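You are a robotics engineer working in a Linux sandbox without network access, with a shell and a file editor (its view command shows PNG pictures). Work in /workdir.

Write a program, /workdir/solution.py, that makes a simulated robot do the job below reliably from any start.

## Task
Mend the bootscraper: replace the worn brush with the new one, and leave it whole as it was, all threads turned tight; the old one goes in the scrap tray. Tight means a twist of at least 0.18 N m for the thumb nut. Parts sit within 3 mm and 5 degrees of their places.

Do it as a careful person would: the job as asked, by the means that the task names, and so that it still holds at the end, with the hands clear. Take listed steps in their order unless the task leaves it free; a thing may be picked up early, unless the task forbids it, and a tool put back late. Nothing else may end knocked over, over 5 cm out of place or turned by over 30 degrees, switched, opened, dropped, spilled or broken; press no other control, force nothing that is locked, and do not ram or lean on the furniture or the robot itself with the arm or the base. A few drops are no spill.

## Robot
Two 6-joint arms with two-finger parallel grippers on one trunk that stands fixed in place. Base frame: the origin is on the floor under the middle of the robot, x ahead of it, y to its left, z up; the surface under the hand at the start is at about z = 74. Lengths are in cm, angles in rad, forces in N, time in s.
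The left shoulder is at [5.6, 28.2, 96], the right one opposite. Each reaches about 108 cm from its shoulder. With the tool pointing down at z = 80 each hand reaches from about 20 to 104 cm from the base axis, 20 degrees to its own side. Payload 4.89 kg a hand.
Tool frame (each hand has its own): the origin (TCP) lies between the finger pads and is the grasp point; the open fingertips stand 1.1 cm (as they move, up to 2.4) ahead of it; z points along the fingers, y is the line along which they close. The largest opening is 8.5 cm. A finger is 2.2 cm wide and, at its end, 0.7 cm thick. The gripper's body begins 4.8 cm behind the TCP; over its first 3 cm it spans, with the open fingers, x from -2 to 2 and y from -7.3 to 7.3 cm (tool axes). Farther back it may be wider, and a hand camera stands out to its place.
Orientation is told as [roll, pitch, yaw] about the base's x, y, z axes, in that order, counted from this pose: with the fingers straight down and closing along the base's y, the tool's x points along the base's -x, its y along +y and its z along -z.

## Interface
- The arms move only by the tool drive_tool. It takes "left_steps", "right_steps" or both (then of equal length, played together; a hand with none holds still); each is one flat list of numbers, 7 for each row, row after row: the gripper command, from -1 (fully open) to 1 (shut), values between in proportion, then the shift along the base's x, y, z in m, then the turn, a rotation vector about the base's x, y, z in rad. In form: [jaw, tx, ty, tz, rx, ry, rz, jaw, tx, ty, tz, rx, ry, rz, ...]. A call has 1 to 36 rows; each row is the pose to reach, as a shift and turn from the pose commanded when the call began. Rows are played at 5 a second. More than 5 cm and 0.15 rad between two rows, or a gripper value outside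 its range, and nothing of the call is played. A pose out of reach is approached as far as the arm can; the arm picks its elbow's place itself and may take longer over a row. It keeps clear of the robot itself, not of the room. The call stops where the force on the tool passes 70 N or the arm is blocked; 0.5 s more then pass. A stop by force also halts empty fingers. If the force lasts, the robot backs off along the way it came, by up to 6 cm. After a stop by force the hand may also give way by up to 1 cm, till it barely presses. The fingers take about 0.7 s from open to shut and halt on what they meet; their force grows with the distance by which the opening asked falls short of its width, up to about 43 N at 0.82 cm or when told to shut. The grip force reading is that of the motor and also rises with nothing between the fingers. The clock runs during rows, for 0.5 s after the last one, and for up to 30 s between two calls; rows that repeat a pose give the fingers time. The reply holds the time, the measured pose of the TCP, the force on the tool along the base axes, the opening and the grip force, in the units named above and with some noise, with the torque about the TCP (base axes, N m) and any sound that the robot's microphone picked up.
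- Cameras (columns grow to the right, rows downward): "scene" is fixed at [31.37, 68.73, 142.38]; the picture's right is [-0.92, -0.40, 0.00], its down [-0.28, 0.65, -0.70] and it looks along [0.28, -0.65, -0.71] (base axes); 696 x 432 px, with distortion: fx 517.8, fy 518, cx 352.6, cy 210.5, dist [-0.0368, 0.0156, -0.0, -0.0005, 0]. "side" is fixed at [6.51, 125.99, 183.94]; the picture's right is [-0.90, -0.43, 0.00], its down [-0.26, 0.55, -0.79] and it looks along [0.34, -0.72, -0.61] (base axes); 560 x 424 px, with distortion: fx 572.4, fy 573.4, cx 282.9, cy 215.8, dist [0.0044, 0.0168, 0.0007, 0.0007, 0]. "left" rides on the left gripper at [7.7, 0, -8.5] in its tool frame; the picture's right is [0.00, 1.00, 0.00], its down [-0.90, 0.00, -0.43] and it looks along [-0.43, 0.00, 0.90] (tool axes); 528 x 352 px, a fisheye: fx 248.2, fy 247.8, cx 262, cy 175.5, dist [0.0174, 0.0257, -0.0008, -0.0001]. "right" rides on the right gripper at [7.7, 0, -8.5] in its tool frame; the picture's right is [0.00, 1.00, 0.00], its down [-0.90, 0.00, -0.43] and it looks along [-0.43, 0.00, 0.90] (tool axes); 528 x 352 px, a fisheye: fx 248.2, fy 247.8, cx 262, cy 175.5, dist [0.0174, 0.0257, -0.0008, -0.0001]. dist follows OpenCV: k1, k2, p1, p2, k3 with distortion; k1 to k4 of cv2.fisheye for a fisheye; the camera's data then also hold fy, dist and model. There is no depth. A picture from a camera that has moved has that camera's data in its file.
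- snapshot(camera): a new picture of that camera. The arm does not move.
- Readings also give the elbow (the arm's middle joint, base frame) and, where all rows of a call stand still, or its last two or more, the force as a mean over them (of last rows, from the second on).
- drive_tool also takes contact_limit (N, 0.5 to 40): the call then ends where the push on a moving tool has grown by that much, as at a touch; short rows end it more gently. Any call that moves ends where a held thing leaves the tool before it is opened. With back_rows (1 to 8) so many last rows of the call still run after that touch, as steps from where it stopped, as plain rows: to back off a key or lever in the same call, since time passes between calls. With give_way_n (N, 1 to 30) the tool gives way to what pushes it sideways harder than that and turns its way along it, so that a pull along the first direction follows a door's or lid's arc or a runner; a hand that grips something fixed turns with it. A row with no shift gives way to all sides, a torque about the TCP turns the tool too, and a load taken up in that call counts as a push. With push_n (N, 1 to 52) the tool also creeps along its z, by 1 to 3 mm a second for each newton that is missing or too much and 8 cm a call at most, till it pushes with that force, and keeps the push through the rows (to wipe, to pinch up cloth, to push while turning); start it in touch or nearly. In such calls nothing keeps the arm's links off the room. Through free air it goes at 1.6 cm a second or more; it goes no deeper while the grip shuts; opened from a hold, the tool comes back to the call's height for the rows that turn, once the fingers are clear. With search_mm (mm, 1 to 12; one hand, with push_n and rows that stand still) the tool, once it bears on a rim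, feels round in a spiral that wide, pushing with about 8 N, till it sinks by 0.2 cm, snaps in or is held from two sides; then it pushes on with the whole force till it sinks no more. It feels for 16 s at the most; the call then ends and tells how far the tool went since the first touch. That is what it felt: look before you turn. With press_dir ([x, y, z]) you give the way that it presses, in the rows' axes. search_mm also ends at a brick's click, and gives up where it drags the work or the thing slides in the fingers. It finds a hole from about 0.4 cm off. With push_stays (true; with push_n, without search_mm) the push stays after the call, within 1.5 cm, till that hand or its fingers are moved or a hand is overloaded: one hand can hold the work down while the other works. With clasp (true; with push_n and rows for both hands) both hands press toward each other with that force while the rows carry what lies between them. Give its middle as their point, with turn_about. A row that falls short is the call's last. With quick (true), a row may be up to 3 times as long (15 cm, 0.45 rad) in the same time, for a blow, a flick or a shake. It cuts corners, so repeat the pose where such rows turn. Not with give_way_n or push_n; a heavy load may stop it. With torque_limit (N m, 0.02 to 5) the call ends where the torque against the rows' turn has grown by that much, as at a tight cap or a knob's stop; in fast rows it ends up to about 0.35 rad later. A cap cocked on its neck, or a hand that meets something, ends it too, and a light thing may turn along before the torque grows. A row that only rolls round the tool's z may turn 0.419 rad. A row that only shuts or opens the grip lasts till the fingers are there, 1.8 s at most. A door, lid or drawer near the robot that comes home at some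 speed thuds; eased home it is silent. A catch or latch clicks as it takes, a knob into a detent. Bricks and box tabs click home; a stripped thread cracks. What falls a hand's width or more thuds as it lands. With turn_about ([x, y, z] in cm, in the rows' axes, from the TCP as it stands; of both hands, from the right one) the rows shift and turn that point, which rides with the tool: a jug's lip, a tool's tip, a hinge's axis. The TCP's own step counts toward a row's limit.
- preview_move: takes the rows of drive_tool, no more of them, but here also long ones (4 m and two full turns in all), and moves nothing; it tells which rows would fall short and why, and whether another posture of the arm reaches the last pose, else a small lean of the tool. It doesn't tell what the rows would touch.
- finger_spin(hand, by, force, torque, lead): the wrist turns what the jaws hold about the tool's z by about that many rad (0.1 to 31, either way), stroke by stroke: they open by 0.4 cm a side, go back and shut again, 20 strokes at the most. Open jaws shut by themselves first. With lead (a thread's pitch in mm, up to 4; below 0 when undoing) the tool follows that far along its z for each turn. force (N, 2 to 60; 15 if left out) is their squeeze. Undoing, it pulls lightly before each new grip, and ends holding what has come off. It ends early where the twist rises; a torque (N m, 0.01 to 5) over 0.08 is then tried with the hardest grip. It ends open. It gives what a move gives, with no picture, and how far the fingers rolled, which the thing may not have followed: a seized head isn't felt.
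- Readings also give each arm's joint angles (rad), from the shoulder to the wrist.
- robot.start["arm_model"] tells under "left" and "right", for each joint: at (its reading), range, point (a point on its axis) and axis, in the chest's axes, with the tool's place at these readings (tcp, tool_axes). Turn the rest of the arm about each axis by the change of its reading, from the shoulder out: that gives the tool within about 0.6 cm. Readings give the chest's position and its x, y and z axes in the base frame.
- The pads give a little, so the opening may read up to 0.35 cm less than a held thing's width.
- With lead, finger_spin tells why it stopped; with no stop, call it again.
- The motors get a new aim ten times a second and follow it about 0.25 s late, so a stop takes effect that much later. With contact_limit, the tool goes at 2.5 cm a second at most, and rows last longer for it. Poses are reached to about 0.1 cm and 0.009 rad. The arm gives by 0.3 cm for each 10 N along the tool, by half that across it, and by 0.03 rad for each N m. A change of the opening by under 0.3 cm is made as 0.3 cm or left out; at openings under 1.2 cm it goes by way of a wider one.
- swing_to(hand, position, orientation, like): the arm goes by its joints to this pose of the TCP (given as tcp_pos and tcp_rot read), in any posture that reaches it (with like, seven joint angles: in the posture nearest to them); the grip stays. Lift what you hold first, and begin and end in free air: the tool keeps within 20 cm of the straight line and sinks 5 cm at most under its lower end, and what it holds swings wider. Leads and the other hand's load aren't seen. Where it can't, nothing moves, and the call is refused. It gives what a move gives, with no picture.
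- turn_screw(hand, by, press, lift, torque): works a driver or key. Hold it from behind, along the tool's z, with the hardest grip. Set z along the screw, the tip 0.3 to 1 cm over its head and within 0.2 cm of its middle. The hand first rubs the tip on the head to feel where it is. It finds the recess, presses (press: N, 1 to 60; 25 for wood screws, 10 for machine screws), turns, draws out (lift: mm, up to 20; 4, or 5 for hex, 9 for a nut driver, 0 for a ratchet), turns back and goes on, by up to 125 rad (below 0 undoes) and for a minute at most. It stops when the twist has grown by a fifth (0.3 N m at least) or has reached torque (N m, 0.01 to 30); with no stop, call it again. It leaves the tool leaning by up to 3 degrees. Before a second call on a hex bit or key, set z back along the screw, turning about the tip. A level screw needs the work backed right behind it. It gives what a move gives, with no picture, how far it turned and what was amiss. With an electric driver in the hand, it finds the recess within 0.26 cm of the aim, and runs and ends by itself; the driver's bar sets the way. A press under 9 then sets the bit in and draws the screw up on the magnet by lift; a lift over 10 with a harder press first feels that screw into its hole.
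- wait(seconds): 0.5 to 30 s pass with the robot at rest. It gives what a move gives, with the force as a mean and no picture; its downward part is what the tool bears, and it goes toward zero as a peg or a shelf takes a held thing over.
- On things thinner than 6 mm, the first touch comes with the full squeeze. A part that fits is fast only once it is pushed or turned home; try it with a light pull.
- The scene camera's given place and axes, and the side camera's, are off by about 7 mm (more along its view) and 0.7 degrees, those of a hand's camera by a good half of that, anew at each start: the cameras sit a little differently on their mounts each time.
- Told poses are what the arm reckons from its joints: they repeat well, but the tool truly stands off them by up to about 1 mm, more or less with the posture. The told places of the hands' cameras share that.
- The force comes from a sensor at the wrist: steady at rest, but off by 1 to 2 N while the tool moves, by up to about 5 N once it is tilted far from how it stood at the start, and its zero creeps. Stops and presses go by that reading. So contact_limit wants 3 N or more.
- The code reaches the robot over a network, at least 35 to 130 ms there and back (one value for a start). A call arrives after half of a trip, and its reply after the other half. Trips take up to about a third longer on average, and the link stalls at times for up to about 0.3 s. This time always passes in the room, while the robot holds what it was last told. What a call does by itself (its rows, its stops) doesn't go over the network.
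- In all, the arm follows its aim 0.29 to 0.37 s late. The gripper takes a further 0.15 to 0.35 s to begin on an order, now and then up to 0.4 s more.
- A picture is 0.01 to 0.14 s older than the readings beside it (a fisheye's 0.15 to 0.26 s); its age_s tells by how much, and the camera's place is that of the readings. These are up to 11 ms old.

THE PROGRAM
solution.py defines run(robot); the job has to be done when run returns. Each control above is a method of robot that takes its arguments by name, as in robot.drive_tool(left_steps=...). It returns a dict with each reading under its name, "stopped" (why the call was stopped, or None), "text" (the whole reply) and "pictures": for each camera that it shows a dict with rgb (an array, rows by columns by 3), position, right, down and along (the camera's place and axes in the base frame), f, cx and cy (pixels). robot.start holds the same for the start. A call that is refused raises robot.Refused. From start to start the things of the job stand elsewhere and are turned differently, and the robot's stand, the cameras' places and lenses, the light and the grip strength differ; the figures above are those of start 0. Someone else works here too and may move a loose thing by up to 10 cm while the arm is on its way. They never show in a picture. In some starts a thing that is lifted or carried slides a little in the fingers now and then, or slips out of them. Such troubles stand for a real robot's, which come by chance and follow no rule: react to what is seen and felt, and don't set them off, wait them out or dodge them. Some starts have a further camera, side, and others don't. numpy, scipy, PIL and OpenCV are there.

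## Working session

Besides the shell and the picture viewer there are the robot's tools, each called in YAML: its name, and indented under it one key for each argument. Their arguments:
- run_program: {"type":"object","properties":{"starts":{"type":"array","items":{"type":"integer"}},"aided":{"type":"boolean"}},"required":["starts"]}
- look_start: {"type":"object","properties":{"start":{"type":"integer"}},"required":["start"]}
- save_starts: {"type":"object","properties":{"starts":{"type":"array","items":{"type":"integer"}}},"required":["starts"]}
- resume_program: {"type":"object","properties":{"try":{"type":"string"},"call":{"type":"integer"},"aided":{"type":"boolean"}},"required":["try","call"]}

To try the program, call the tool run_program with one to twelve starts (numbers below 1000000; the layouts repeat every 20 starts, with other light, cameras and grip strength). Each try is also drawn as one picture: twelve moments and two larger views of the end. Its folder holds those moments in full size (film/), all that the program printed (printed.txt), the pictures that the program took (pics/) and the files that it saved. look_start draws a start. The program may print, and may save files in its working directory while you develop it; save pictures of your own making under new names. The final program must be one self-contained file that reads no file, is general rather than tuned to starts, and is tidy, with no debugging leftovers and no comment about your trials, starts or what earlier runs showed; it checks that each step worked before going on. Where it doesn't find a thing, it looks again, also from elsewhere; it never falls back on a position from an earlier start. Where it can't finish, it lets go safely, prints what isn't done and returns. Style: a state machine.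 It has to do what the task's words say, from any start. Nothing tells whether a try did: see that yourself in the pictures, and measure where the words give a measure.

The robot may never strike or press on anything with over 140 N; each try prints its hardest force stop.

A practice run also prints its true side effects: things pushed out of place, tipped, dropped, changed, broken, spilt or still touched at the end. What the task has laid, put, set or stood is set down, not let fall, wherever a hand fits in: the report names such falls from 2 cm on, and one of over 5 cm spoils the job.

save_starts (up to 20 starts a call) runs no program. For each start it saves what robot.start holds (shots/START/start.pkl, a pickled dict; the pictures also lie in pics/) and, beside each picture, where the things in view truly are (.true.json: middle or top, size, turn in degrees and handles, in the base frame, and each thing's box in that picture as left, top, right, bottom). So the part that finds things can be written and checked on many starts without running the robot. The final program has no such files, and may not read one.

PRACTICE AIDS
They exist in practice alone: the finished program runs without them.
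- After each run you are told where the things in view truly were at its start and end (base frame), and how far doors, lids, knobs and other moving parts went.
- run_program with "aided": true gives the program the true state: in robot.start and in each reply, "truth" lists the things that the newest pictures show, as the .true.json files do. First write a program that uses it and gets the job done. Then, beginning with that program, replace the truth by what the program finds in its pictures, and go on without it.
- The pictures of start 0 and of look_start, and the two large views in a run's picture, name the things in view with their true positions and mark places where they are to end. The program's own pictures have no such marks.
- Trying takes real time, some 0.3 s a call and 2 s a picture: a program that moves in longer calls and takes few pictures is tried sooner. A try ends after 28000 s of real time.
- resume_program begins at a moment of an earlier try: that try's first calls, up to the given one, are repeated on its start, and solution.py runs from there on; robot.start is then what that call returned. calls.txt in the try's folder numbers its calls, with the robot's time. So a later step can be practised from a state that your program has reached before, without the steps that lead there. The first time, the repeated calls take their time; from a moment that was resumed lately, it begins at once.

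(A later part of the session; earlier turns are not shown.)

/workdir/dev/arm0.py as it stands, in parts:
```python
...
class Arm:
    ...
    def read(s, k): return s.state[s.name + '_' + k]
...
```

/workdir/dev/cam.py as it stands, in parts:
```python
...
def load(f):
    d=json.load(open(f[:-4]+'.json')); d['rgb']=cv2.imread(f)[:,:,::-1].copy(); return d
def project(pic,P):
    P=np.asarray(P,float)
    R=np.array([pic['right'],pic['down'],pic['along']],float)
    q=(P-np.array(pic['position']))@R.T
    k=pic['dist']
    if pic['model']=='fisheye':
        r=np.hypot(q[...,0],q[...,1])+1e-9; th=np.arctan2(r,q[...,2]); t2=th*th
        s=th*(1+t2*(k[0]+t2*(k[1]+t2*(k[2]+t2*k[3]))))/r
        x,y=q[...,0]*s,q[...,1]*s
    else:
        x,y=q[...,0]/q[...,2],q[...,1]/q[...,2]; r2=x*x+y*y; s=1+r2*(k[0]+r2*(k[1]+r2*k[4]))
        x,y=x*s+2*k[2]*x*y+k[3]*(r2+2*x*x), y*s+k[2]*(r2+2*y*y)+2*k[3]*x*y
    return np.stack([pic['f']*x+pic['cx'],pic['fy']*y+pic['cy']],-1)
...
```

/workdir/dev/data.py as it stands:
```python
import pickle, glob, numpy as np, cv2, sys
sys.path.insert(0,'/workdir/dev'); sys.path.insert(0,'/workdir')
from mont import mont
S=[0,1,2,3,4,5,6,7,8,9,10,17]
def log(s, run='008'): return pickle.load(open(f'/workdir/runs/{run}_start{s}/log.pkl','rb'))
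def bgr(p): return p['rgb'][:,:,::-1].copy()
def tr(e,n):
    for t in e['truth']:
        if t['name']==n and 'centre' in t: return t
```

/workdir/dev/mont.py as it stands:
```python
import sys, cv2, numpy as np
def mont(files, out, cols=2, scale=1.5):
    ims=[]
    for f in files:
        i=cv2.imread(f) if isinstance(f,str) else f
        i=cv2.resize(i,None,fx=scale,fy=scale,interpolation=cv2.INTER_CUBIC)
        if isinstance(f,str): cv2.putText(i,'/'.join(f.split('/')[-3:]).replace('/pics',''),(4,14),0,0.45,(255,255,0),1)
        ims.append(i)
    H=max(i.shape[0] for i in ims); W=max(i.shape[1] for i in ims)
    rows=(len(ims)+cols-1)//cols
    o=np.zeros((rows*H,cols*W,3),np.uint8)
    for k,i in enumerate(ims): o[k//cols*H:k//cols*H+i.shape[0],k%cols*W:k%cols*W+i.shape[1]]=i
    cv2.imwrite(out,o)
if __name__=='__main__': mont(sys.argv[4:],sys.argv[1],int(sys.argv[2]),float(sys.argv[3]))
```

View /workdir/v/a.png

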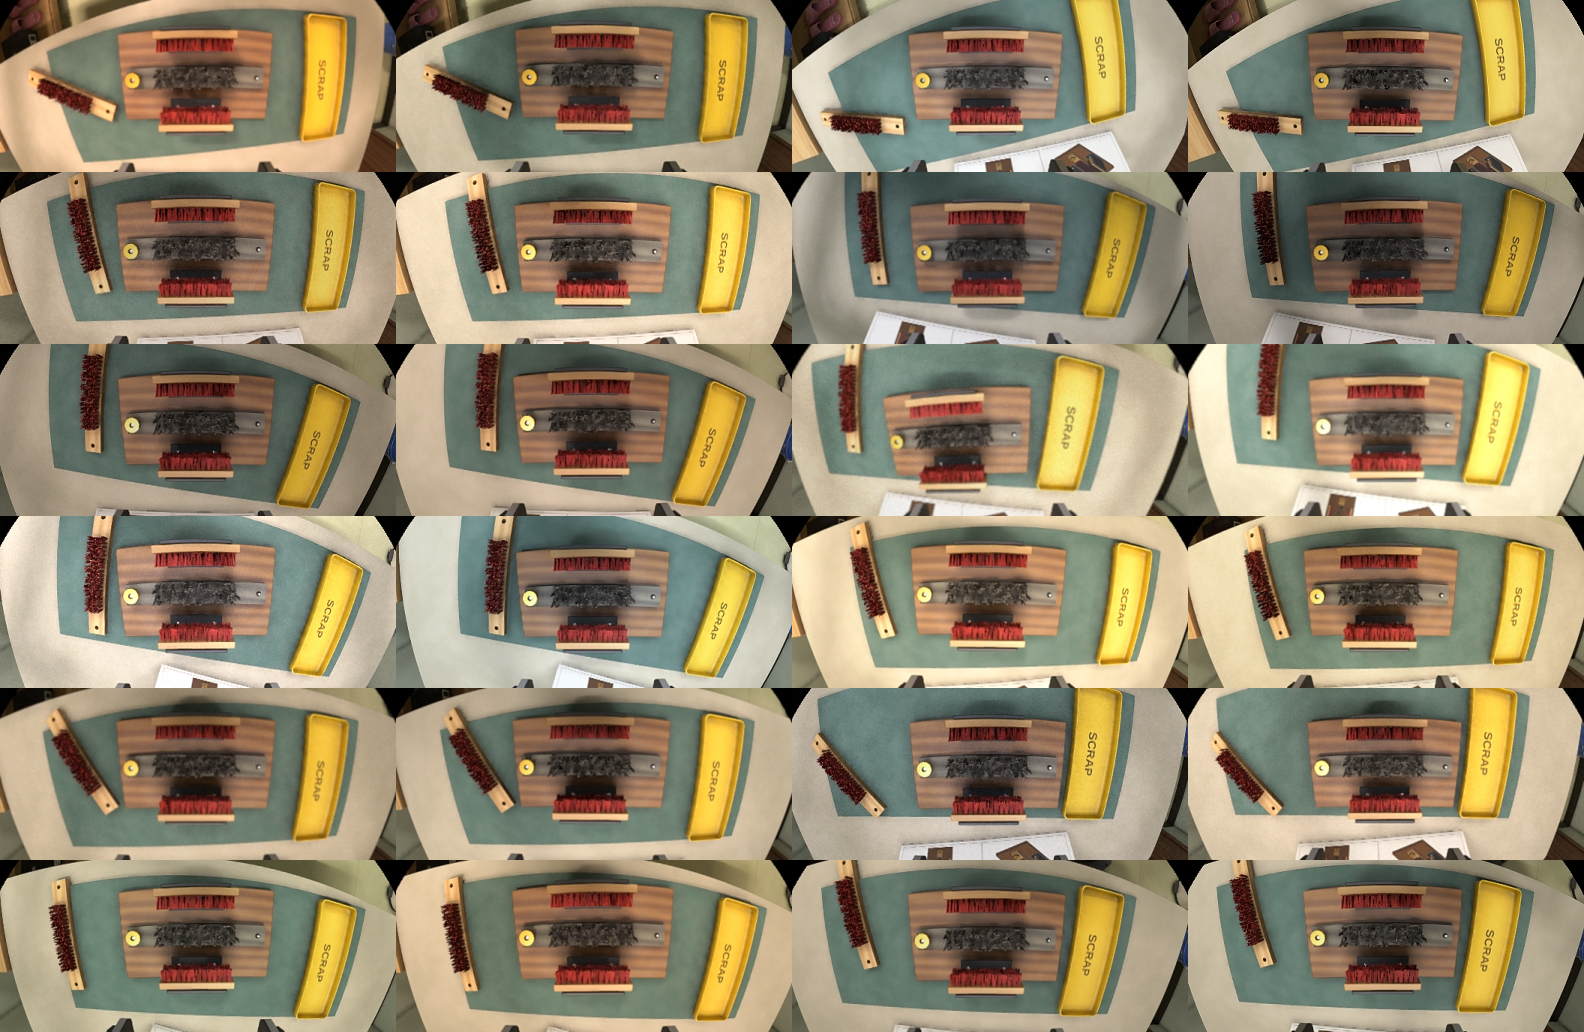

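View /workdir/v/b.png

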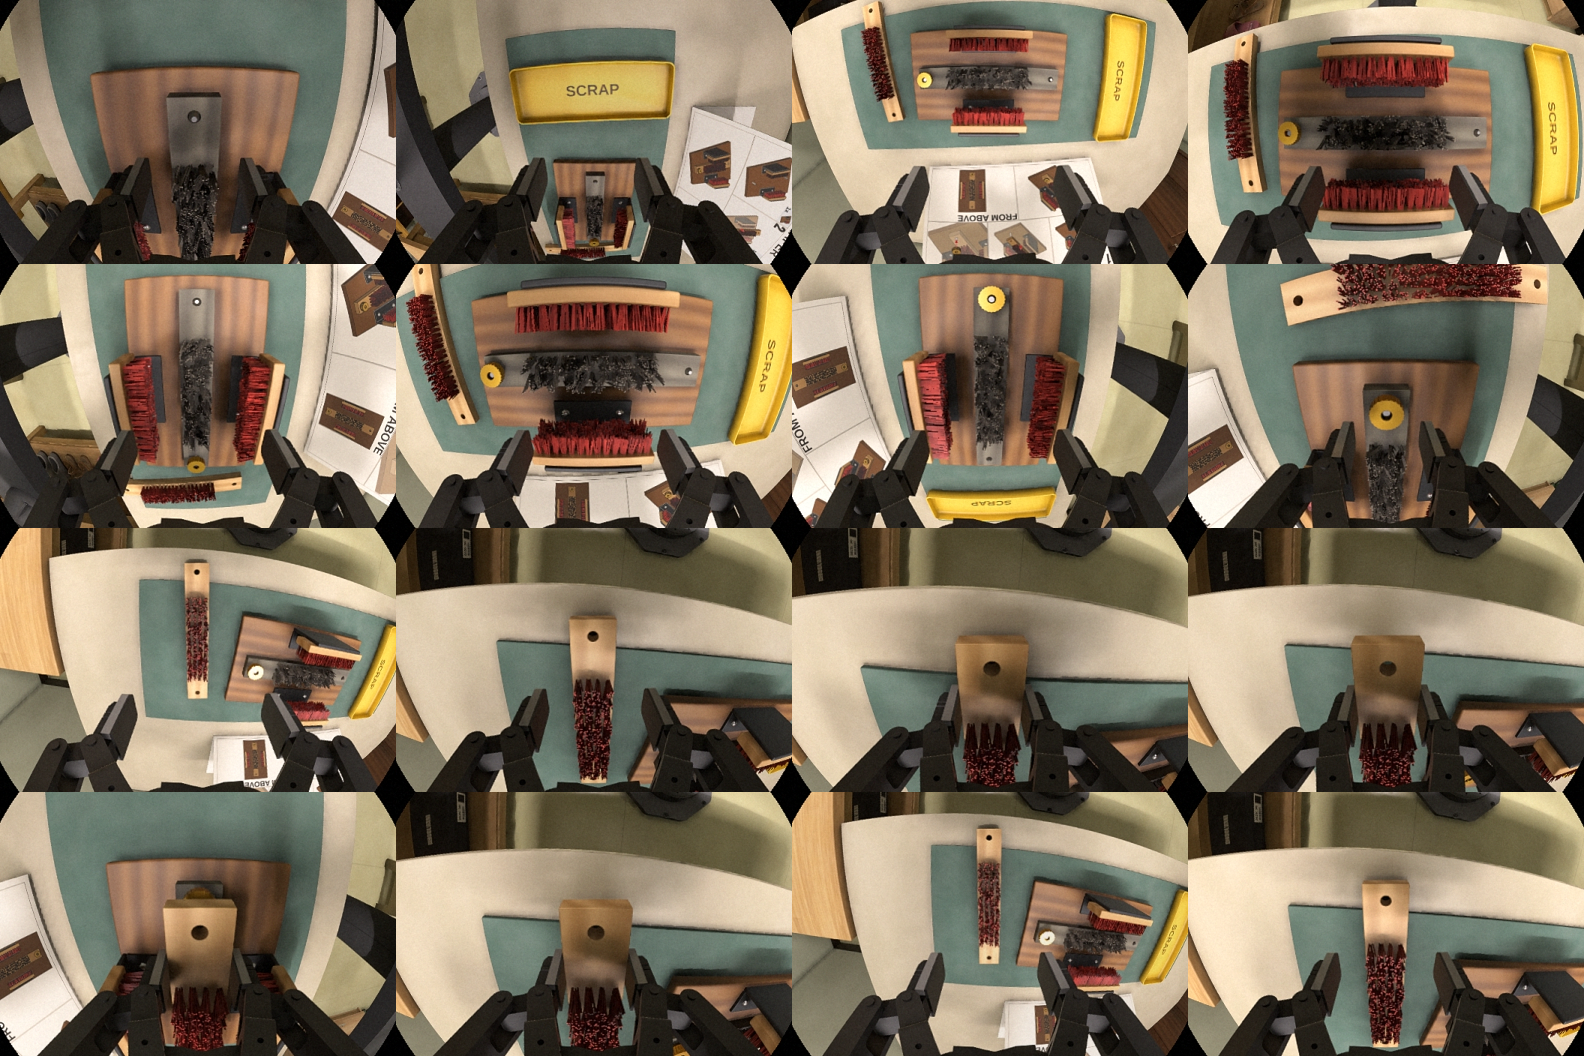

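```bash
cd /workdir; cat > dev/t3.py <<'EOF'
import sys; sys.path.insert(0,'dev')
from data import *; from cam import *
import collections
def pts(t,L):
    c=np.array(t['centre']); y=np.radians(t['yaw']); u=np.array([np.cos(y),np.sin(y),0]); v=np.array([-u[1],u[0],0])
    return np.array([c*[1,1,0]+a*u+b*v+[0,0,z] for a,b,z in L])
res=collections.defaultdict(list); mats=[]
for s in S:
    for e in log(s):
        if e['tag'] not in('over','tilt','across','plus','brush_high'): continue
        p=e['pic']; im=cv2.GaussianBlur(p['rgb'].astype(np.float32),(0,0),1.2); lg=np.log(im+8)
        a=lg[...,0]-lg[...,1]; b=lg[...,1]-lg[...,2]
        m=(a<-0.1)&(im[...,1]>45)&(b<0.3)&(b>-0.15)
        ref=np.median(lg[m],0); mats.append([ref[0]-ref[1],ref[1]-ref[2],np.exp(ref[1]),m.mean()])
        D={'board':('scraper frame',[(a,b,76.6) for a in(-13,-10,10,13) for b in(-7,-4,4,7)]),'side':('scraper frame',[(a,b,84.5) for a in(-4,0,4) for b in(-5.8,5.8)]),
           'sidewood':('scraper frame',[(a,b,85.1) for a in(-4,0,4) for b in(-7.2,7.2)]),
           'wood':('new brush',[(a,b,76.2) for a in(-10,10) for b in(-1,1)]),'bristle':('new brush',[(a,0,78) for a in(-5,-2,0,2,5)]),
           'grey':('worn brush',[(a,b,78.2) for a in(-9.8,) for b in(-1,0,1)]),'wornbr':('worn brush',[(a,0,80) for a in(-5,-2,0,2,5)]),
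           'tray':('scrap tray',[(a,b,75) for a in(-10,10) for b in(-2,2)]),'nut':('thumb nut',[(0.9,0,79.8),(-.9,0,79.8),(0,.9,79.8),(0,-.9,79.8)]),
           'table':('scraper kit board',[(a,17,74) for a in(-20,0,20)])}
        for k,(n,L) in D.items():
            t=tr(e,n)
            if not t: continue
            for x,y in project(p,pts(t,L)):
                if 40<x<490 and 5<y<205:
                    c=lg[int(y+.5),int(x+.5)]-ref; res[k].append([c[0]-c[1],c[1]-c[2],c[1]])
np.set_printoptions(precision=2,suppress=True)
print('mat',np.percentile(mats,[0,5,50,95,100],axis=0).T)
for k,v in res.items(): print(k,len(v),*np.percentile(v,[3,20,50,80,97],axis=0).T)
EOF
python3 dev/t3.py
```

```text
mat [[ nan  nan  nan  nan  nan]
 [ nan  nan  nan  nan  nan]
 [ nan  nan  nan  nan  nan]
 [0.   0.1  0.14 0.18 0.2 ]]
board 1346 [nan nan nan nan nan] [nan nan nan nan nan] [nan nan nan nan nan]
side 382 [nan nan nan nan nan] [nan nan nan nan nan] [nan nan nan nan nan]
sidewood 384 [nan nan nan nan nan] [nan nan nan nan nan] [nan nan nan nan nan]
wood 214 [nan nan nan nan nan] [nan nan nan nan nan] [nan nan nan nan nan]
bristle 341 [nan nan nan nan nan] [nan nan nan nan nan] [nan nan nan nan nan]
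grey 321 [nan nan nan nan nan] [nan nan nan nan nan] [nan nan nan nan nan]
wornbr 513 [nan nan nan nan nan] [nan nan nan nan nan] [nan nan nan nan nan]
tray 182 [nan nan nan nan nan] [nan nan nan nan nan] [nan nan nan nan nan]
nut 330 [nan nan nan nan nan] [nan nan nan nan nan] [nan nan nan nan nan]
table 82 [nan nan nan nan nan] [nan nan nan nan nan] [nan nan nan nan nan]
numpy/_core/fromnumeric.py:3860: RuntimeWarning: Mean of empty slice.
  return _methods._mean(a, axis=axis, dtype=dtype,
numpy/_core/_methods.py:136: RuntimeWarning: invalid value encountered in divide
  ret = um.true_divide(
```

```bash
cd /workdir; python3 - <<'EOF'
s=open('dev/t3.py').read()
s=s.replace("m=(a<-0.1)&(im[...,1]>45)&(b<0.3)&(b>-0.15)","ok=(im[...,1]>50)&(b>-0.3); m=ok&(a<np.percentile(a[ok],5)+0.05)")
s=s.replace("mats.append([","(e['tag']=='over') and print(s,e['cam'],np.round([ref[0]-ref[1],ref[1]-ref[2]],2),end='; '); mats.append([")
open('dev/t3.py','w').write(s)
EOF
python3 dev/t3.py
```

```text
0 left [-0.06  0.16]; 0 right [-0.16  0.11]; 1 left [-0.2   0.04]; 1 right [-0.19  0.07]; 2 left [-0.13  0.09]; 2 right [-0.14  0.1 ]; 3 left [-0.2   0.02]; 3 right [-0.18  0.05]; 4 left [-0.14  0.09]; 4 right [-0.13  0.1 ]; 5 left [-0.16  0.09]; 5 right [-0.17  0.11]; 6 left [-0.18  0.04]; 6 right [-0.24  0.02]; 7 left [-0.12  0.15]; 7 right [-0.13  0.17]; 8 left [-0.14  0.12]; 8 right [-0.15  0.11]; 9 left [-0.19  0.04]; 9 right [-0.15  0.1 ]; 10 left [-0.19  0.13]; 10 right [-0.12  0.16]; 17 left [-0.18  0.1 ]; 17 right [-0.19  0.09]; mat [[ -0.24  -0.21  -0.16  -0.12  -0.06]
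 [  0.02   0.02   0.1    0.16   0.17]
 [ 94.96 101.74 128.42 156.72 164.65]
 [  0.1    0.1    0.14   0.17   0.18]]
board 1346 [0.4  0.42 0.45 0.47 0.5 ] [0.09 0.13 0.17 0.21 0.26] [-0.52 -0.15 -0.02  0.06  0.14]
side 382 [0.92 1.06 1.14 1.2  1.29] [-0.03 -0.    0.02  0.05  0.11] [-1.96 -1.39 -1.08 -0.84 -0.67]
sidewood 384 [0.27 0.36 0.4  0.43 0.68] [0.15 0.18 0.24 0.28 0.33] [-0.54 -0.03  0.23  0.39  0.49]
wood 214 [0.22 0.34 0.38 0.4  0.41] [0.17 0.21 0.25 0.28 0.3 ] [0.2  0.3  0.37 0.43 0.51]
bristle 341 [0.48 0.73 1.04 1.15 1.26] [-0.02  0.01  0.03  0.06  0.11] [-1.91 -1.54 -1.3  -0.95 -0.57]
grey 321 [0.22 0.23 0.24 0.24 0.25] [-0.01  0.    0.01  0.03  0.04] [-0.38 -0.14 -0.02  0.09  0.19]
wornbr 513 [0.22 0.24 0.25 0.26 0.29] [-0.04 -0.03 -0.01  0.01  0.06] [-2.14 -1.28 -0.96 -0.77 -0.59]
tray 182 [0.17 0.27 0.36 0.39 0.41] [0.55 0.72 0.91 1.08 1.19] [0.17 0.42 0.48 0.52 0.57]
nut 330 [0.16 0.22 0.36 0.41 0.44] [0.01 0.39 0.72 0.88 0.97] [-0.24  0.11  0.34  0.55  0.74]
table 82 [0.2  0.22 0.24 0.24 0.31] [-0.05  0.02  0.04  0.04  0.14] [-0.37  0.33  0.42  0.49  0.53]
```

```bash
cd /workdir; cat > src/10_base.py <<'EOF'
"""Mend the bootscraper: swap its worn brush for the new one.

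A state machine. The hand cameras find the parts by their colours and
outlines, and calibrate their own mounts on the scraper's board. Every state
checks its result and names the next state. Lengths are in cm, angles in rad.
"""
import cv2
import numpy as np
from scipy.optimize import least_squares
from scipy.spatial.transform import Rotation

# The kit's measures.
TABLE_Z = 74.0
MAT = 0.6
BOARD_LENGTH, BOARD_WIDTH, BOARD_HEIGHT = 30.0, 18.0, 2.0
WALL_END, WALL_INSIDE, WALL_OUTSIDE, WALL_HEIGHT = 6.3, 4.6, 8.6, 8.5
HOLE_AT, HOLE_RADIUS = 11.5, 0.475
STUD_HEIGHT = 2.7
BRUSH_LENGTH, BRUSH_WIDTH, BRUSH_BACK = 26.0, 4.0, 1.6
BRISTLE_END, BRISTLE_HEIGHT = 7.0, 2.4
NUT_RADIUS, NUT_BORE, NUT_HEIGHT = 1.38, 0.45, 1.6
TRAY_LENGTH, TRAY_WIDTH, TRAY_HEIGHT, TRAY_FLOOR = 29.0, 10.5, 2.6, 0.4
THREAD_PITCH_MM = 1.25

# The hand's measures.
CAMERA_IN_TOOL = np.array([7.7, 0.0, -8.5])
TOOL_DOWN = np.diag([-1.0, 1.0, -1.0])
FULL_OPENING = 8.51

UP = np.array([0.0, 0.0, 1.0])


def wrap(angle):
    return (angle + np.pi) % (2 * np.pi) - np.pi


def heading(yaw):
    return np.array([np.cos(yaw), np.sin(yaw), 0.0])


def turn(angles):
    """The rotation matrix of [roll, pitch, yaw]."""
    return Rotation.from_euler("xyz", angles).as_matrix()


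def ramp(value, zero, one):
    return np.clip((value - zero) / (one - zero), 0.0, 1.0)


def at_height(point, z):
    return np.array([point[0], point[1], z])


def apart(a, b):
    """The distance between two points, seen from above."""
    return float(np.hypot(a[0] - b[0], a[1] - b[1]))


def fingertip(opening):
    """How far the fingertips stand ahead of the TCP."""
    return float(np.interp(opening, [0, 2.9, 4.25, 5.9, 8.5],
                           [2.37, 2.34, 2.18, 1.88, 1.05]))


class Pose:
    """A thing's place: the middle of its top face, and its roll, pitch and yaw."""

    def __init__(self, origin, yaw=0.0, pitch=0.0, roll=0.0):
        self.origin = np.array(origin, float)
        self.yaw, self.pitch, self.roll = float(yaw), float(pitch), float(roll)
        self.axes = turn([roll, pitch, yaw])

    @classmethod
    def from_vector(cls, v):
        return cls(v[:3], v[5], v[4], v[3])

    @classmethod
    def from_axes(cls, origin, axes):
        return cls.from_vector([*origin, *Rotation.from_matrix(axes).as_euler("xyz")])

    @property
    def vector(self):
        return np.array([*self.origin, self.roll, self.pitch, self.yaw])

    @property
    def tilt(self):
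        return float(np.arccos(np.clip(self.axes[2, 2], -1, 1)))

    def to_base(self, points):
        return self.origin + np.asarray(points, float) @ self.axes.T

    def to_own(self, points):
        return (np.asarray(points, float) - self.origin) @ self.axes

    def reversed(self):
        """The same place, counted from the other end."""
        return Pose(self.origin, wrap(self.yaw + np.pi), -self.pitch, -self.roll)

    def facing(self, yaw):
        """This pose or its reverse, whichever points more nearly along yaw."""
        return self if np.cos(self.yaw - yaw) >= 0 else self.reversed()


EOF
cat > src/20_vision.py <<'EOF'
# ---------------------------------------------------------------- pictures

def box_points(x, y, z):
    """Points all over a box, given as three (low, high) ranges."""
    axes = [np.linspace(low, high, 5) for low, high in (x, y, z)]
    return np.stack(np.meshgrid(*axes), -1).reshape(-1, 3)


def gripper_boxes(opening):
    """Boxes round the fingers and the palm, in the tool frame."""
    tip, gap = fingertip(opening), opening / 2
    boxes = [box_points((-3.0, 3.0), (-4.0, 4.0), (-9.0, -4.8))]
    for side in (np.array([1, 1, 1]), np.array([1, -1, 1])):
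        boxes += [side * box_points((-1.1, 1.1), (gap, gap + 0.8), (tip - 3.8, tip)),
                  side * box_points((-1.9, 1.9), (gap, gap + 2.8), (tip - 5.5, tip - 3.6)),
                  side * box_points((-1.9, 1.9), (gap / 2, 7.3), (-6.0, tip - 5.5))]
    return boxes


def wall_boxes(frame):
    """Boxes round the two upright side brushes, in the base frame."""
    return [frame.to_base(box_points((-WALL_END, WALL_END),
                                     (side * WALL_INSIDE, side * WALL_OUTSIDE),
                                     (0.0, WALL_HEIGHT))) for side in (1, -1)]


class Camera:
    """What is known of one camera: its colour cast and the error of its mount."""

    def __init__(self):
        self.mount = np.zeros(6)
        self.mat_colour = None


class View:
    """One picture. For a hand camera, tool is the hand's pose and opening its opening."""

    def __init__(self, picture, camera, tool=None, opening=None):
        self.picture, self.camera, self.tool = picture, camera, tool
        self.rgb = np.asarray(picture["rgb"], np.float32)
        self.told_place = np.array(picture["position"], float)
        axes = np.array([picture[k] for k in ("right", "down", "along")], float).T
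        self.told_axes = Rotation.from_matrix(axes).as_matrix()
        self.fisheye = picture.get("model") == "fisheye"
        height, width = self.rgb.shape[:2]
        self.clear = np.zeros((height, width), np.float32)
        self.clear[2:-2, 2:-2] = 1
        if self.fisheye:
            rows, columns = np.mgrid[:height, :width]
            self.clear[np.hypot(columns - width / 2, rows - height / 2) > 0.52 * width] = 0
        if tool is not None:
            self.clear *= self.unhidden([tool.to_base(box @ TOOL_DOWN)
                                         for box in gripper_boxes(opening)], 8)
        self.colours = self._classify()

    def place(self, mount=None):
        mount = self.camera.mount if mount is None else mount
        return self.told_place + self.told_axes @ mount[:3]

    def project(self, points, mount=None):
        """The pixels of points in the base frame."""
        mount = self.camera.mount if mount is None else mount
        axes = self.told_axes @ Rotation.from_rotvec(mount[3:]).as_matrix()
        x, y, z = np.moveaxis((points - self.place(mount)) @ axes, -1, 0)
        pic = self.picture
        k = pic.get("dist", np.zeros(5))
        if self.fisheye:
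            radius = np.hypot(x, y) + 1e-9
            angle = np.arctan2(radius, z)
            scale = angle * np.polyval([k[3], k[2], k[1], k[0], 1], angle ** 2) / radius
            x, y = x * scale, y * scale
        else:
            x, y = (np.clip(c / np.maximum(z, 1e-3), -1.5, 1.5) for c in (x, y))
            r2 = x * x + y * y
            scale = np.polyval([k[4], k[1], k[0], 1], r2)
            x, y = (x * scale + 2 * k[2] * x * y + k[3] * (r2 + 2 * x * x),
                    y * scale + 2 * k[3] * x * y + k[2] * (r2 + 2 * y * y))
        return np.stack([pic["f"] * x + pic["cx"], pic.get("fy", pic["f"]) * y + pic["cy"]], -1)

    def unhidden(self, boxes, margin):
        """A mask that is 0 where the boxes show, widened by margin pixels."""
        mask = np.ones(self.rgb.shape[:2], np.uint8)
        for box in boxes:
            hull = cv2.convexHull(np.clip(self.project(box), -2000, 2000).astype(np.int32))
            cv2.fillConvexPoly(mask, hull, 0)
            cv2.polylines(mask, [hull], True, 0, 2 * margin)
        return mask.astype(np.float32)

    def _classify(self):
        """For each colour of the kit, how well each pixel has it; the mat sets the white point."""
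        logs = np.log(cv2.GaussianBlur(self.rgb, (0, 0), 1.0) + 8)
        redness, yellowness = logs[..., 0] - logs[..., 1], logs[..., 1] - logs[..., 2]
        usable = (logs[..., 1] > np.log(58)) & (yellowness > -0.12) & (yellowness < 0.24)
        green = usable & (redness < -0.02) & (self.clear > 0)
        if green.sum() > 1500:
            green &= redness < np.percentile(redness[green], 20) + 0.05
            self.camera.mat_colour = np.median(logs[green], 0)
        mat = self.camera.mat_colour
        if mat is None:
            mat = np.log([115.0, 135.0, 122.0])
        a = redness - (mat[0] - mat[1])
        b = yellowness - (mat[1] - mat[2])
        light = logs[..., 1] - mat[1]
        warm = ramp(a, 0.26, 0.34) * ramp(a, 0.75, 0.6) * ramp(b, 0.04, 0.11) * ramp(b, 0.52, 0.4)
        grey = ramp(a, 0.08, 0.16) * ramp(a, 0.42, 0.32) * ramp(np.abs(b), 0.18, 0.1)
        yellow = ramp(b, 0.38, 0.55) * ramp(a, 0.8, 0.6)
        glare = ramp(self.rgb[..., :2].min(-1), 228, 245)
        return {"red": ramp(a, 0.55, 0.8),
                "warm": warm,
                "wood": warm * ramp(light, -0.05, 0.2),
                "yellow": yellow,
                "brass": np.maximum(yellow, glare),
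                "grey": grey * ramp(light, -0.8, -0.5) * ramp(light, 0.45, 0.25),
                "dark": ramp(light, -0.3, -0.65) * ramp(a, 0.6, 0.45),
                "mat": ramp(a, 0.17, 0.1) * ramp(np.abs(b), 0.2, 0.12) * ramp(light, -0.9, -0.6)}


def sample(image, pixels):
    """The image's values at an array of pixels, 0 outside it."""
    pixels = np.asarray(pixels, np.float32)
    grid = pixels.reshape(len(pixels), -1, 2)
    values = cv2.remap(image, grid[..., 0].copy(), grid[..., 1].copy(), cv2.INTER_LINEAR)
    return values.reshape(pixels.shape[:-1] + image.shape[2:])


# ------------------------------------------------- finding things by colour
# A pattern is a list of patches: (colour, height over the top face, points).
# A colour with "not " before it must be missing there.

UNSEEN = 0.35


def grid(us, vs):
    return np.array([(u, v) for u in us for v in vs], float)


def ring(radius, count):
    angles = np.arange(count) * 2 * np.pi / count
    return radius * np.stack([np.cos(angles), np.sin(angles)], -1)


def both_ends(colour, height, points):
    return [(colour, height, points), (colour, height, -points)]


def brush_pattern(bristles, back):
    return [(bristles, 2.0, grid((-6, -4, -2, 0, 2, 4, 6), (-0.9, 0.9))),
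            *both_ends("not " + bristles, 2.0, grid((-5, -2.5, 0, 2.5, 5), (3.8,))),
            *both_ends(back, 0.0, grid((9.5, 10.4, 12.4), (-1.2, 1.2))),
            ("not " + back, 0.0, np.vstack([grid((-12, -10, 10, 12), (-3.2, 3.2)),
                                            grid((-14, 14), (-1, 0, 1))]))]


FRAME_PATTERN = [*both_ends("red", 7.9, grid((-5, -2.5, 0, 2.5, 5), (5.8,))),
                 *both_ends("warm", 0.0, grid((10, 12, 14.2), (-8.2, -4, 4, 8.2))),
                 ("not warm", 0.0, np.vstack([grid((-16, 16), (-7, -3, 3, 7)),
                                              grid((-14, -11, 11, 14), (-10, 10))]))]
TRAY_PATTERN = [*both_ends("yellow", -0.5, grid((2, 6, 10, 13.6), (-4.3, -3.2, 3.2, 4.3))),
                *both_ends("not yellow", -0.5, grid((-12, -6, 0, 6, 12), (6.6,))),
                *both_ends("not yellow", -0.5, grid((15.8,), (-3, 0, 3)))]
NEW_BRUSH_PATTERN = brush_pattern("red", "wood")
WORN_BRUSH_PATTERN = brush_pattern("dark", "grey")
NUT_PATTERN = [("brass", 0.0, ring(0.95, 10)),
               *both_ends("not brass", 0.0, ring(2.3, 12)[:6])]


def colour_at(views, colour, points):
    """How well the points (rows, columns, 3) show a colour, over all views that see them."""
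    total, weight = 0.01 * UNSEEN, 0.01
    for view in views:
        pixels = view.project(points)
        seen = sample(view.clear, pixels)
        value = sample(view.colours[colour.split()[-1]].astype(np.float32), pixels)
        total = total + seen * (1 - value if colour.startswith("not ") else value)
        weight = weight + seen
    return (total / weight).astype(np.float32)


def match(views, pattern, pose):
    """How well the pattern shows at this pose, from 0 to 1."""
    parts = [colour_at(views, colour, pose.to_base([[(*p, height) for p in points]])).mean()
             for colour, height, points in pattern]
    return float(np.prod(parts) ** (1 / len(parts)))


def search(views, pattern, middle, reach, yaws=np.arange(0, np.pi, np.pi / 60), cell=0.4):
    """The level pose within reach of middle at which the pattern shows best, and its match."""
    inner = int(reach / cell)
    border = int(max(np.linalg.norm(p, axis=1).max() for _, _, p in pattern) / cell) + 2
    offsets = np.arange(-inner - border, inner + border + 1) * cell
    plane = np.stack([*np.meshgrid(offsets, offsets, indexing="ij"),
                      np.zeros((len(offsets),) * 2)], -1) + middle
    maps = {key: cv2.GaussianBlur(colour_at(views, key[0], plane + key[1] * UP), (0, 0), 0.6)
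            for key in {patch[:2] for patch in pattern}}
    size, best, best_pose = 2 * inner + 1, -1.0, None
    for yaw in yaws:
        score = np.ones((size, size), np.float32)
        for colour, height, points in pattern:
            cells = np.rint(points @ turn([0, 0, yaw])[:2, :2].T / cell).astype(int) + border
            score *= sum(maps[colour, height][i:i + size, j:j + size] for i, j in cells) / len(cells)
        score = cv2.GaussianBlur(score, (0, 0), 0.8)
        i, j = np.unravel_index(score.argmax(), score.shape)
        if score[i, j] > best:
            best, best_pose = score[i, j], Pose(plane[i + border, j + border], yaw)
    return best_pose, match(views, pattern, best_pose)


# ------------------------------------------------ measuring things by edges
# An outline is an array of rows [point, outward direction] in the thing's own frame.

def straight_edge(start, end, outward, spacing):
    count = int(np.hypot(*np.subtract(end, start)) / spacing) + 1
    return np.array([(*p, 0, *outward, 0) for p in np.linspace(start, end, count)], float)


def round_edge(middle, radius, count, outward):
    return np.array([(*(middle + radius * d), 0, *(outward * d), 0) for d in ring(1, count)])


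def end_outline(length, width, start, corner, spacing):
    """The end of a rectangle's outline, from start on along x and without its corners."""
    x, y = length / 2, width / 2
    return np.vstack([straight_edge((x, corner - y), (x, y - corner), (1, 0), spacing),
                      straight_edge((start, y), (x - corner, y), (0, 1), spacing),
                      straight_edge((start, -y), (x - corner, -y), (0, -1), spacing)])


def with_other_end(outline):
    return np.vstack([outline, outline * [-1, -1, 1, -1, -1, 1]])


BOARD_OUTLINE = with_other_end(end_outline(BOARD_LENGTH, BOARD_WIDTH, 7.0, 0.8, 0.4))
TRAY_OUTLINE = with_other_end(end_outline(TRAY_LENGTH, TRAY_WIDTH, 0.5, 1.5, 0.8))
BRUSH_END_OUTLINE = np.vstack([end_outline(BRUSH_LENGTH, BRUSH_WIDTH, 8.0, 0.35, 0.22),
                               round_edge((HOLE_AT, 0), HOLE_RADIUS, 24, -1)])
BRUSH_OUTLINE = with_other_end(BRUSH_END_OUTLINE)
NUT_OUTLINE = np.vstack([round_edge((0, 0), NUT_RADIUS, 40, 1),
                         round_edge((0, 0), NUT_BORE, 20, -1)])


def find_edges(view, mask, outline, pose, mount, span):
    """Look across the outline for colour steps, up to span cm away.

    Gives the outline's points, the pixels of their steps, the directions
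    across them, their weights, and how many points were in view.
    """
    points, outward = pose.to_base(outline[:, :3]), outline[:, 3:] @ pose.axes.T
    pixels = view.project(points, mount)
    along = view.project(points + 0.05 * np.cross(pose.axes[:, 2], outward), mount) - pixels
    along /= np.linalg.norm(along, axis=1, keepdims=True) + 1e-9
    across = along[:, ::-1] * [1, -1]
    to_camera = view.place(mount) - points
    distance = np.linalg.norm(to_camera, axis=1)
    spans = np.maximum(span * view.picture["f"] / distance, 1.5)
    steps = np.arange(-np.ceil(spans.max()) - 4, np.ceil(spans.max()) + 4.1, 0.5)
    lines = pixels[:, None] + steps[:, None] * across[:, None]
    profile = sum(sample(view.rgb, lines + shift * along[:, None]) for shift in (-1, 0, 1)) / 3
    profile = cv2.GaussianBlur(profile, (9, 1), 1.2)
    slope = np.linalg.norm(np.gradient(profile, 0.5, axis=1), axis=2)
    peak = np.zeros_like(slope, bool)
    peak[:, 1:-1] = (slope[:, 1:-1] >= slope[:, :-2]) & (slope[:, 1:-1] > slope[:, 2:])
    merit = slope * peak * (np.abs(steps) <= spans[:, None]) * np.exp(-(steps / spans[:, None]) ** 2)
    rows, best = np.arange(len(points)), np.clip(merit.argmax(1), 1, len(steps) - 2)
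    before, top, after = (slope[rows, best + k] for k in (-1, 0, 1))
    shift = steps[best] + 0.25 * (before - after) / np.minimum(before - 2 * top + after, -1e-6)
    in_view = sample(mask, pixels) > 0.99
    found = in_view & (merit[rows, best] > 0) & (top > 3)
    # An edge whose side face shows has a second step close by, and counts less.
    side_shows = np.sum(to_camera * outward, axis=1) > 0
    weight = ramp(top, 0, 12) * np.where(side_shows, 0.4, 1.0)
    steps_at = pixels + shift[:, None] * across
    return outline[found, :3], steps_at[found], across[found], weight[found], int(in_view.sum())


FREE = (3.0, 3.0, 3.0, 0.3, 0.3, 0.3)
LEVEL = (3.0, 3.0, 3.0, 1e-4, 1e-4, 0.3)
FLAT = (3.0, 3.0, 1e-3, 1e-4, 1e-4, 0.3)
MOUNT_SLACK = np.array([0.4, 0.4, 0.4, 0.008, 0.008, 0.008])


def fit(views, outline, guess, slack, spans=(0.7, 0.35, 0.15, 0.08), boxes=(), calibrate=False):
    """Lay the outline on the views' edges; slack tells how far each part of the pose may stray.

    With calibrate, the mount of the views' camera is fitted too. Gives the
    pose, the mount, and the share of the visible outline that lies on an edge.
    """
    masks = [view.clear * view.unhidden(boxes, 3) for view in views]
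    expected = np.r_[guess.vector, np.zeros(6 if calibrate else 0)]
    scales = np.r_[slack, MOUNT_SLACK][:len(expected)]
    state = np.r_[guess.vector, views[0].camera.mount][:len(expected)]

    def unpack(x):
        return Pose.from_vector(x), x[6:] if calibrate else None

    def misses(x):
        pose, mount = unpack(x)
        return np.concatenate([
            np.sum((view.project(pose.to_base(points), mount) - pixels) * across, axis=1)
            for view, (points, pixels, across, _, _) in zip(views, edges)])

    def costs(x):
        miss = misses(x)
        softened = np.sign(miss) * softness * np.sqrt(np.log1p((miss / softness) ** 2))
        return np.r_[softened * weights / 0.5, (x - expected) / scales]

    for span in spans:
        edges = [find_edges(view, mask, outline, *unpack(state), span)
                 for view, mask in zip(views, masks)]
        weights = np.concatenate([e[3] for e in edges])
        if len(weights) < 12:
            return guess, None, 0.0
        softness = max(0.5, 4 * span)
        state = least_squares(costs, state, x_scale=scales, max_nfev=20).x
    return (*unpack(state), float(np.sum(np.abs(misses(state)) < 1.0) / sum(e[4] for e in edges)))


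EOF
cat > dev/lib.py <<'EOF'
import sys,glob,time; sys.path.insert(0,'/workdir/dev')
from data import *
for f in sorted(glob.glob('/workdir/src/*.py')): exec(compile(open(f).read(),f,'exec'))
np.set_printoptions(precision=3,suppress=True,linewidth=200)
def view_of(e,cams):
    a=e['angles']; return View(e['pic'],cams[e['cam']],Pose(e['pos'],a[2],a[1],a[0]),e['width']) if e['cam'] in('left','right') else View(e['pic'],cams[e['cam']])
def tpose(t,top=None):
    dz={'scraper frame':2.0,'new brush':1.6,'worn brush':1.6,'thumb nut':1.6,'scrap tray':2.6}[t['name']]
    return Pose([*t['centre'][:2],t['foot_top_z'][0]+dz],np.radians(t['yaw']))
def err(p,t):
    q=tpose(t); return np.r_[p.origin-q.origin,np.degrees(wrap(2*(p.yaw-q.yaw))/2)]
def draw(v,outline,pose,sc=2):
    im=cv2.resize((v.rgb*(0.5+0.5*v.clear[...,None]))[...,::-1].astype(np.uint8),None,fx=sc,fy=sc,interpolation=cv2.INTER_CUBIC)
    for x,y in v.project(pose.to_base(outline[:,:3])):
        if abs(x)<2000 and abs(y)<2000: cv2.circle(im,(int((x+.5)*sc),int((y+.5)*sc)),1,(255,255,0),-1)
    return im
EOF
cat > dev/t4.py <<'EOF'
import sys; sys.path.insert(0,'dev')
from lib import *
import pickle
for s in range(20):
    d=pickle.load(open(f'shots/{s}/start.pkl','rb')); import json
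    T={}
    for f in glob.glob(f'shots/{s}/pics/*.true.json'):
        for t in json.load(open(f))['things']:
            if 'centre' in t: T[t['name']]=t
    V={c:(View(p,Camera(),Pose(d[c+'_tcp_pos']),8.5) if c in('left','right') else View(p,Camera())) for c,p in d['pictures'].items()}
    out=[]; t0=time.time()
    for cams in (('left','right'),('scene',),('side',)):
        for n,pat,z in (('scraper frame',FRAME_PATTERN,76.6),('new brush',NEW_BRUSH_PATTERN,76.2),('scrap tray',TRAY_PATTERN,77.2)):
            p,m=search([V[c] for c in cams],pat,np.array([65,0,z]),50,cell=0.5)
            e=err(p,T[n]); out.append('%.2f:%4.1f,%3.0f'%(m,np.hypot(*e[:2]),e[3]))
        out.append('|')
    print(s,*out,round(time.time()-t0,1))
EOF
python3 dev/t4.py
```

```text
0 0.88: 0.3, -1 0.91: 0.1,  0 0.80: 0.6, -1 | 0.95: 2.8,  2 0.93: 3.2,  0 0.99: 1.7, -1 | 0.83: 1.1, -1 0.67:57.7,-90 0.94: 1.3, -1 | 0.4
1 0.87: 0.3,  3 0.87: 0.4,  0 0.89: 0.5, -3 | 0.94: 1.7,  0 0.99: 1.3,  0 0.71: 1.8, 15 | 0.83: 1.2,  3 0.64:35.5, 15 0.98: 1.1,  0 | 0.4
2 0.94: 0.5,  0 0.75: 0.2, -1 0.85: 0.1, -3 | 0.99: 0.0,  0 0.56:25.6,-37 0.99: 0.1,  0 | 0.95: 1.1,  0 0.92: 0.8, -1 0.93: 1.3,  0 | 0.4
3 0.86: 0.3, -1 0.82: 0.7,  0 0.95: 0.5, -2 | 0.99: 0.4,  2 0.97: 0.8,  0 0.98: 0.6,  1 | 0.99: 1.5, -1 0.89: 0.9,  0 0.89: 1.1, -2 | 0.4
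4 0.94: 0.4,  0 0.90: 0.3,  0 0.88: 0.3,  1 | 0.80: 1.0,  3 0.98: 0.9,  0 0.79: 9.5, 88 | 0.81: 1.7,  3 0.93: 1.9,  0 0.99: 1.6,  1 | 0.4
5 0.58: 1.3,  1 0.56: 1.2,  0 0.86: 0.6,  3 | 0.96: 1.2,  1 0.89: 1.2,  0 0.90: 1.8, -3 | 0.52: 1.1, -2 0.87: 1.0,  3 0.72: 1.2,  3 | 0.4
6 0.78: 0.2,  3 0.73: 0.6,  2 0.73: 3.9, -1 | 0.88: 0.3, -3 0.94: 1.4,  2 0.99: 0.4, -1 | 0.98: 0.7,  0 0.76:21.9,-76 0.99: 0.6, -1 | 0.4
7 0.87: 1.3, -1 0.69: 1.0,  1 0.86: 0.7, -3 | 0.85: 0.9, -1 0.92: 2.2,  1 0.98: 1.5, -3 | 0.92: 1.7, -1 0.95: 1.3,  1 0.72: 1.4,-15 | 0.4
8 0.90: 0.6,  0 0.97: 0.5,  1 0.93: 0.1,  1 | 0.99: 1.0,  0 0.97: 0.5,  1 0.99: 1.2,  1 | 0.90: 0.4,  0 0.71:26.7, 52 0.99: 0.6,  1 | 0.4
9 0.83: 0.9, -1 0.91: 0.6,  1 0.86: 0.5,  0 | 0.99: 1.2,  2 0.98: 1.5,  1 0.99: 1.2,  0 | 0.89: 0.2,  2 0.80: 1.1, -5 0.87: 0.6,  0 | 0.4
10 0.93: 0.7, -2 0.88: 0.6,  0 0.80: 0.3,  1 | 0.88: 1.4, -2 0.68:60.8,-57 0.99: 0.8,  1 | 0.95: 1.3,  1 0.98: 1.1,  0 0.99: 1.1,  1 | 0.4
11 0.81: 0.7,  1 0.67: 1.4,  4 0.89: 0.9,  0 | 0.98: 1.1,  1 0.82: 1.1,  1 0.99: 1.6,  0 | 0.73: 0.0,  4 0.45:92.0,-17 0.99: 0.5,  0 | 0.4
12 0.87: 0.5,  1 0.64: 1.7,  6 0.84: 0.2,  2 | 0.92: 1.1, -2 0.92: 2.9,  3 0.99: 0.9, -1 | 0.87: 0.6, -2 0.97: 0.4,  0 0.84: 1.6, -1 | 0.4
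13 0.92: 0.4, -1 0.86: 0.5, -2 0.82: 0.4, -1 | 0.89: 0.1,  5 0.92: 0.7,  1 0.98: 0.4, -1 | 0.75: 0.7,  5 0.69:57.6,-41 0.86:75.4,-85 | 0.4
14 0.90: 0.3,  1 0.83: 1.0, -1 0.86: 1.0,  5 | 0.95: 1.5, -2 0.98: 0.9, -1 0.86: 1.2, -1 | 0.92: 1.1, -2 0.98: 0.8, -1 0.71: 1.8,-13 | 0.4
15 0.94: 0.2, -1 0.89: 0.3,  1 0.94: 1.0, -1 | 0.85: 0.6, -1 0.88: 0.3,  1 0.93: 0.8,  2 | 0.95: 0.2, -1 0.97: 0.5,  1 0.72: 0.6,-13 | 0.4
16 0.94: 0.3, -1 0.91: 0.6, -2 0.97: 0.6,  1 | 0.99: 0.2, -1 0.97: 0.8,  1 0.98: 0.3,  1 | 0.96: 1.7, -1 0.97: 1.5,  1 0.98: 2.1, -2 | 0.4
17 0.86: 0.7,  1 0.60:30.7, 76 0.97: 0.4,  0 | 0.98: 2.0, -2 0.97: 1.8, -2 0.99: 2.4,  0 | 0.99: 0.9,  1 0.98: 1.2,  1 0.98: 0.9,  0 | 0.4
18 0.85: 0.4,  0 0.95: 0.4, -1 0.74: 0.5,  0 | 0.95: 1.7,  0 0.99: 1.3, -1 0.72: 2.1, 12 | 0.93: 2.5,  0 0.68: 3.5,  5 0.99: 1.8,  0 | 0.4
19 0.94: 0.2,  0 0.85: 0.0, -1 0.95: 0.2,  2 | 0.95: 1.8,  0 0.99: 1.1, -1 0.74: 2.9,-16 | 0.87: 0.7,  3 0.87: 0.7,  2 0.99: 1.0, -1 | 0.4
```

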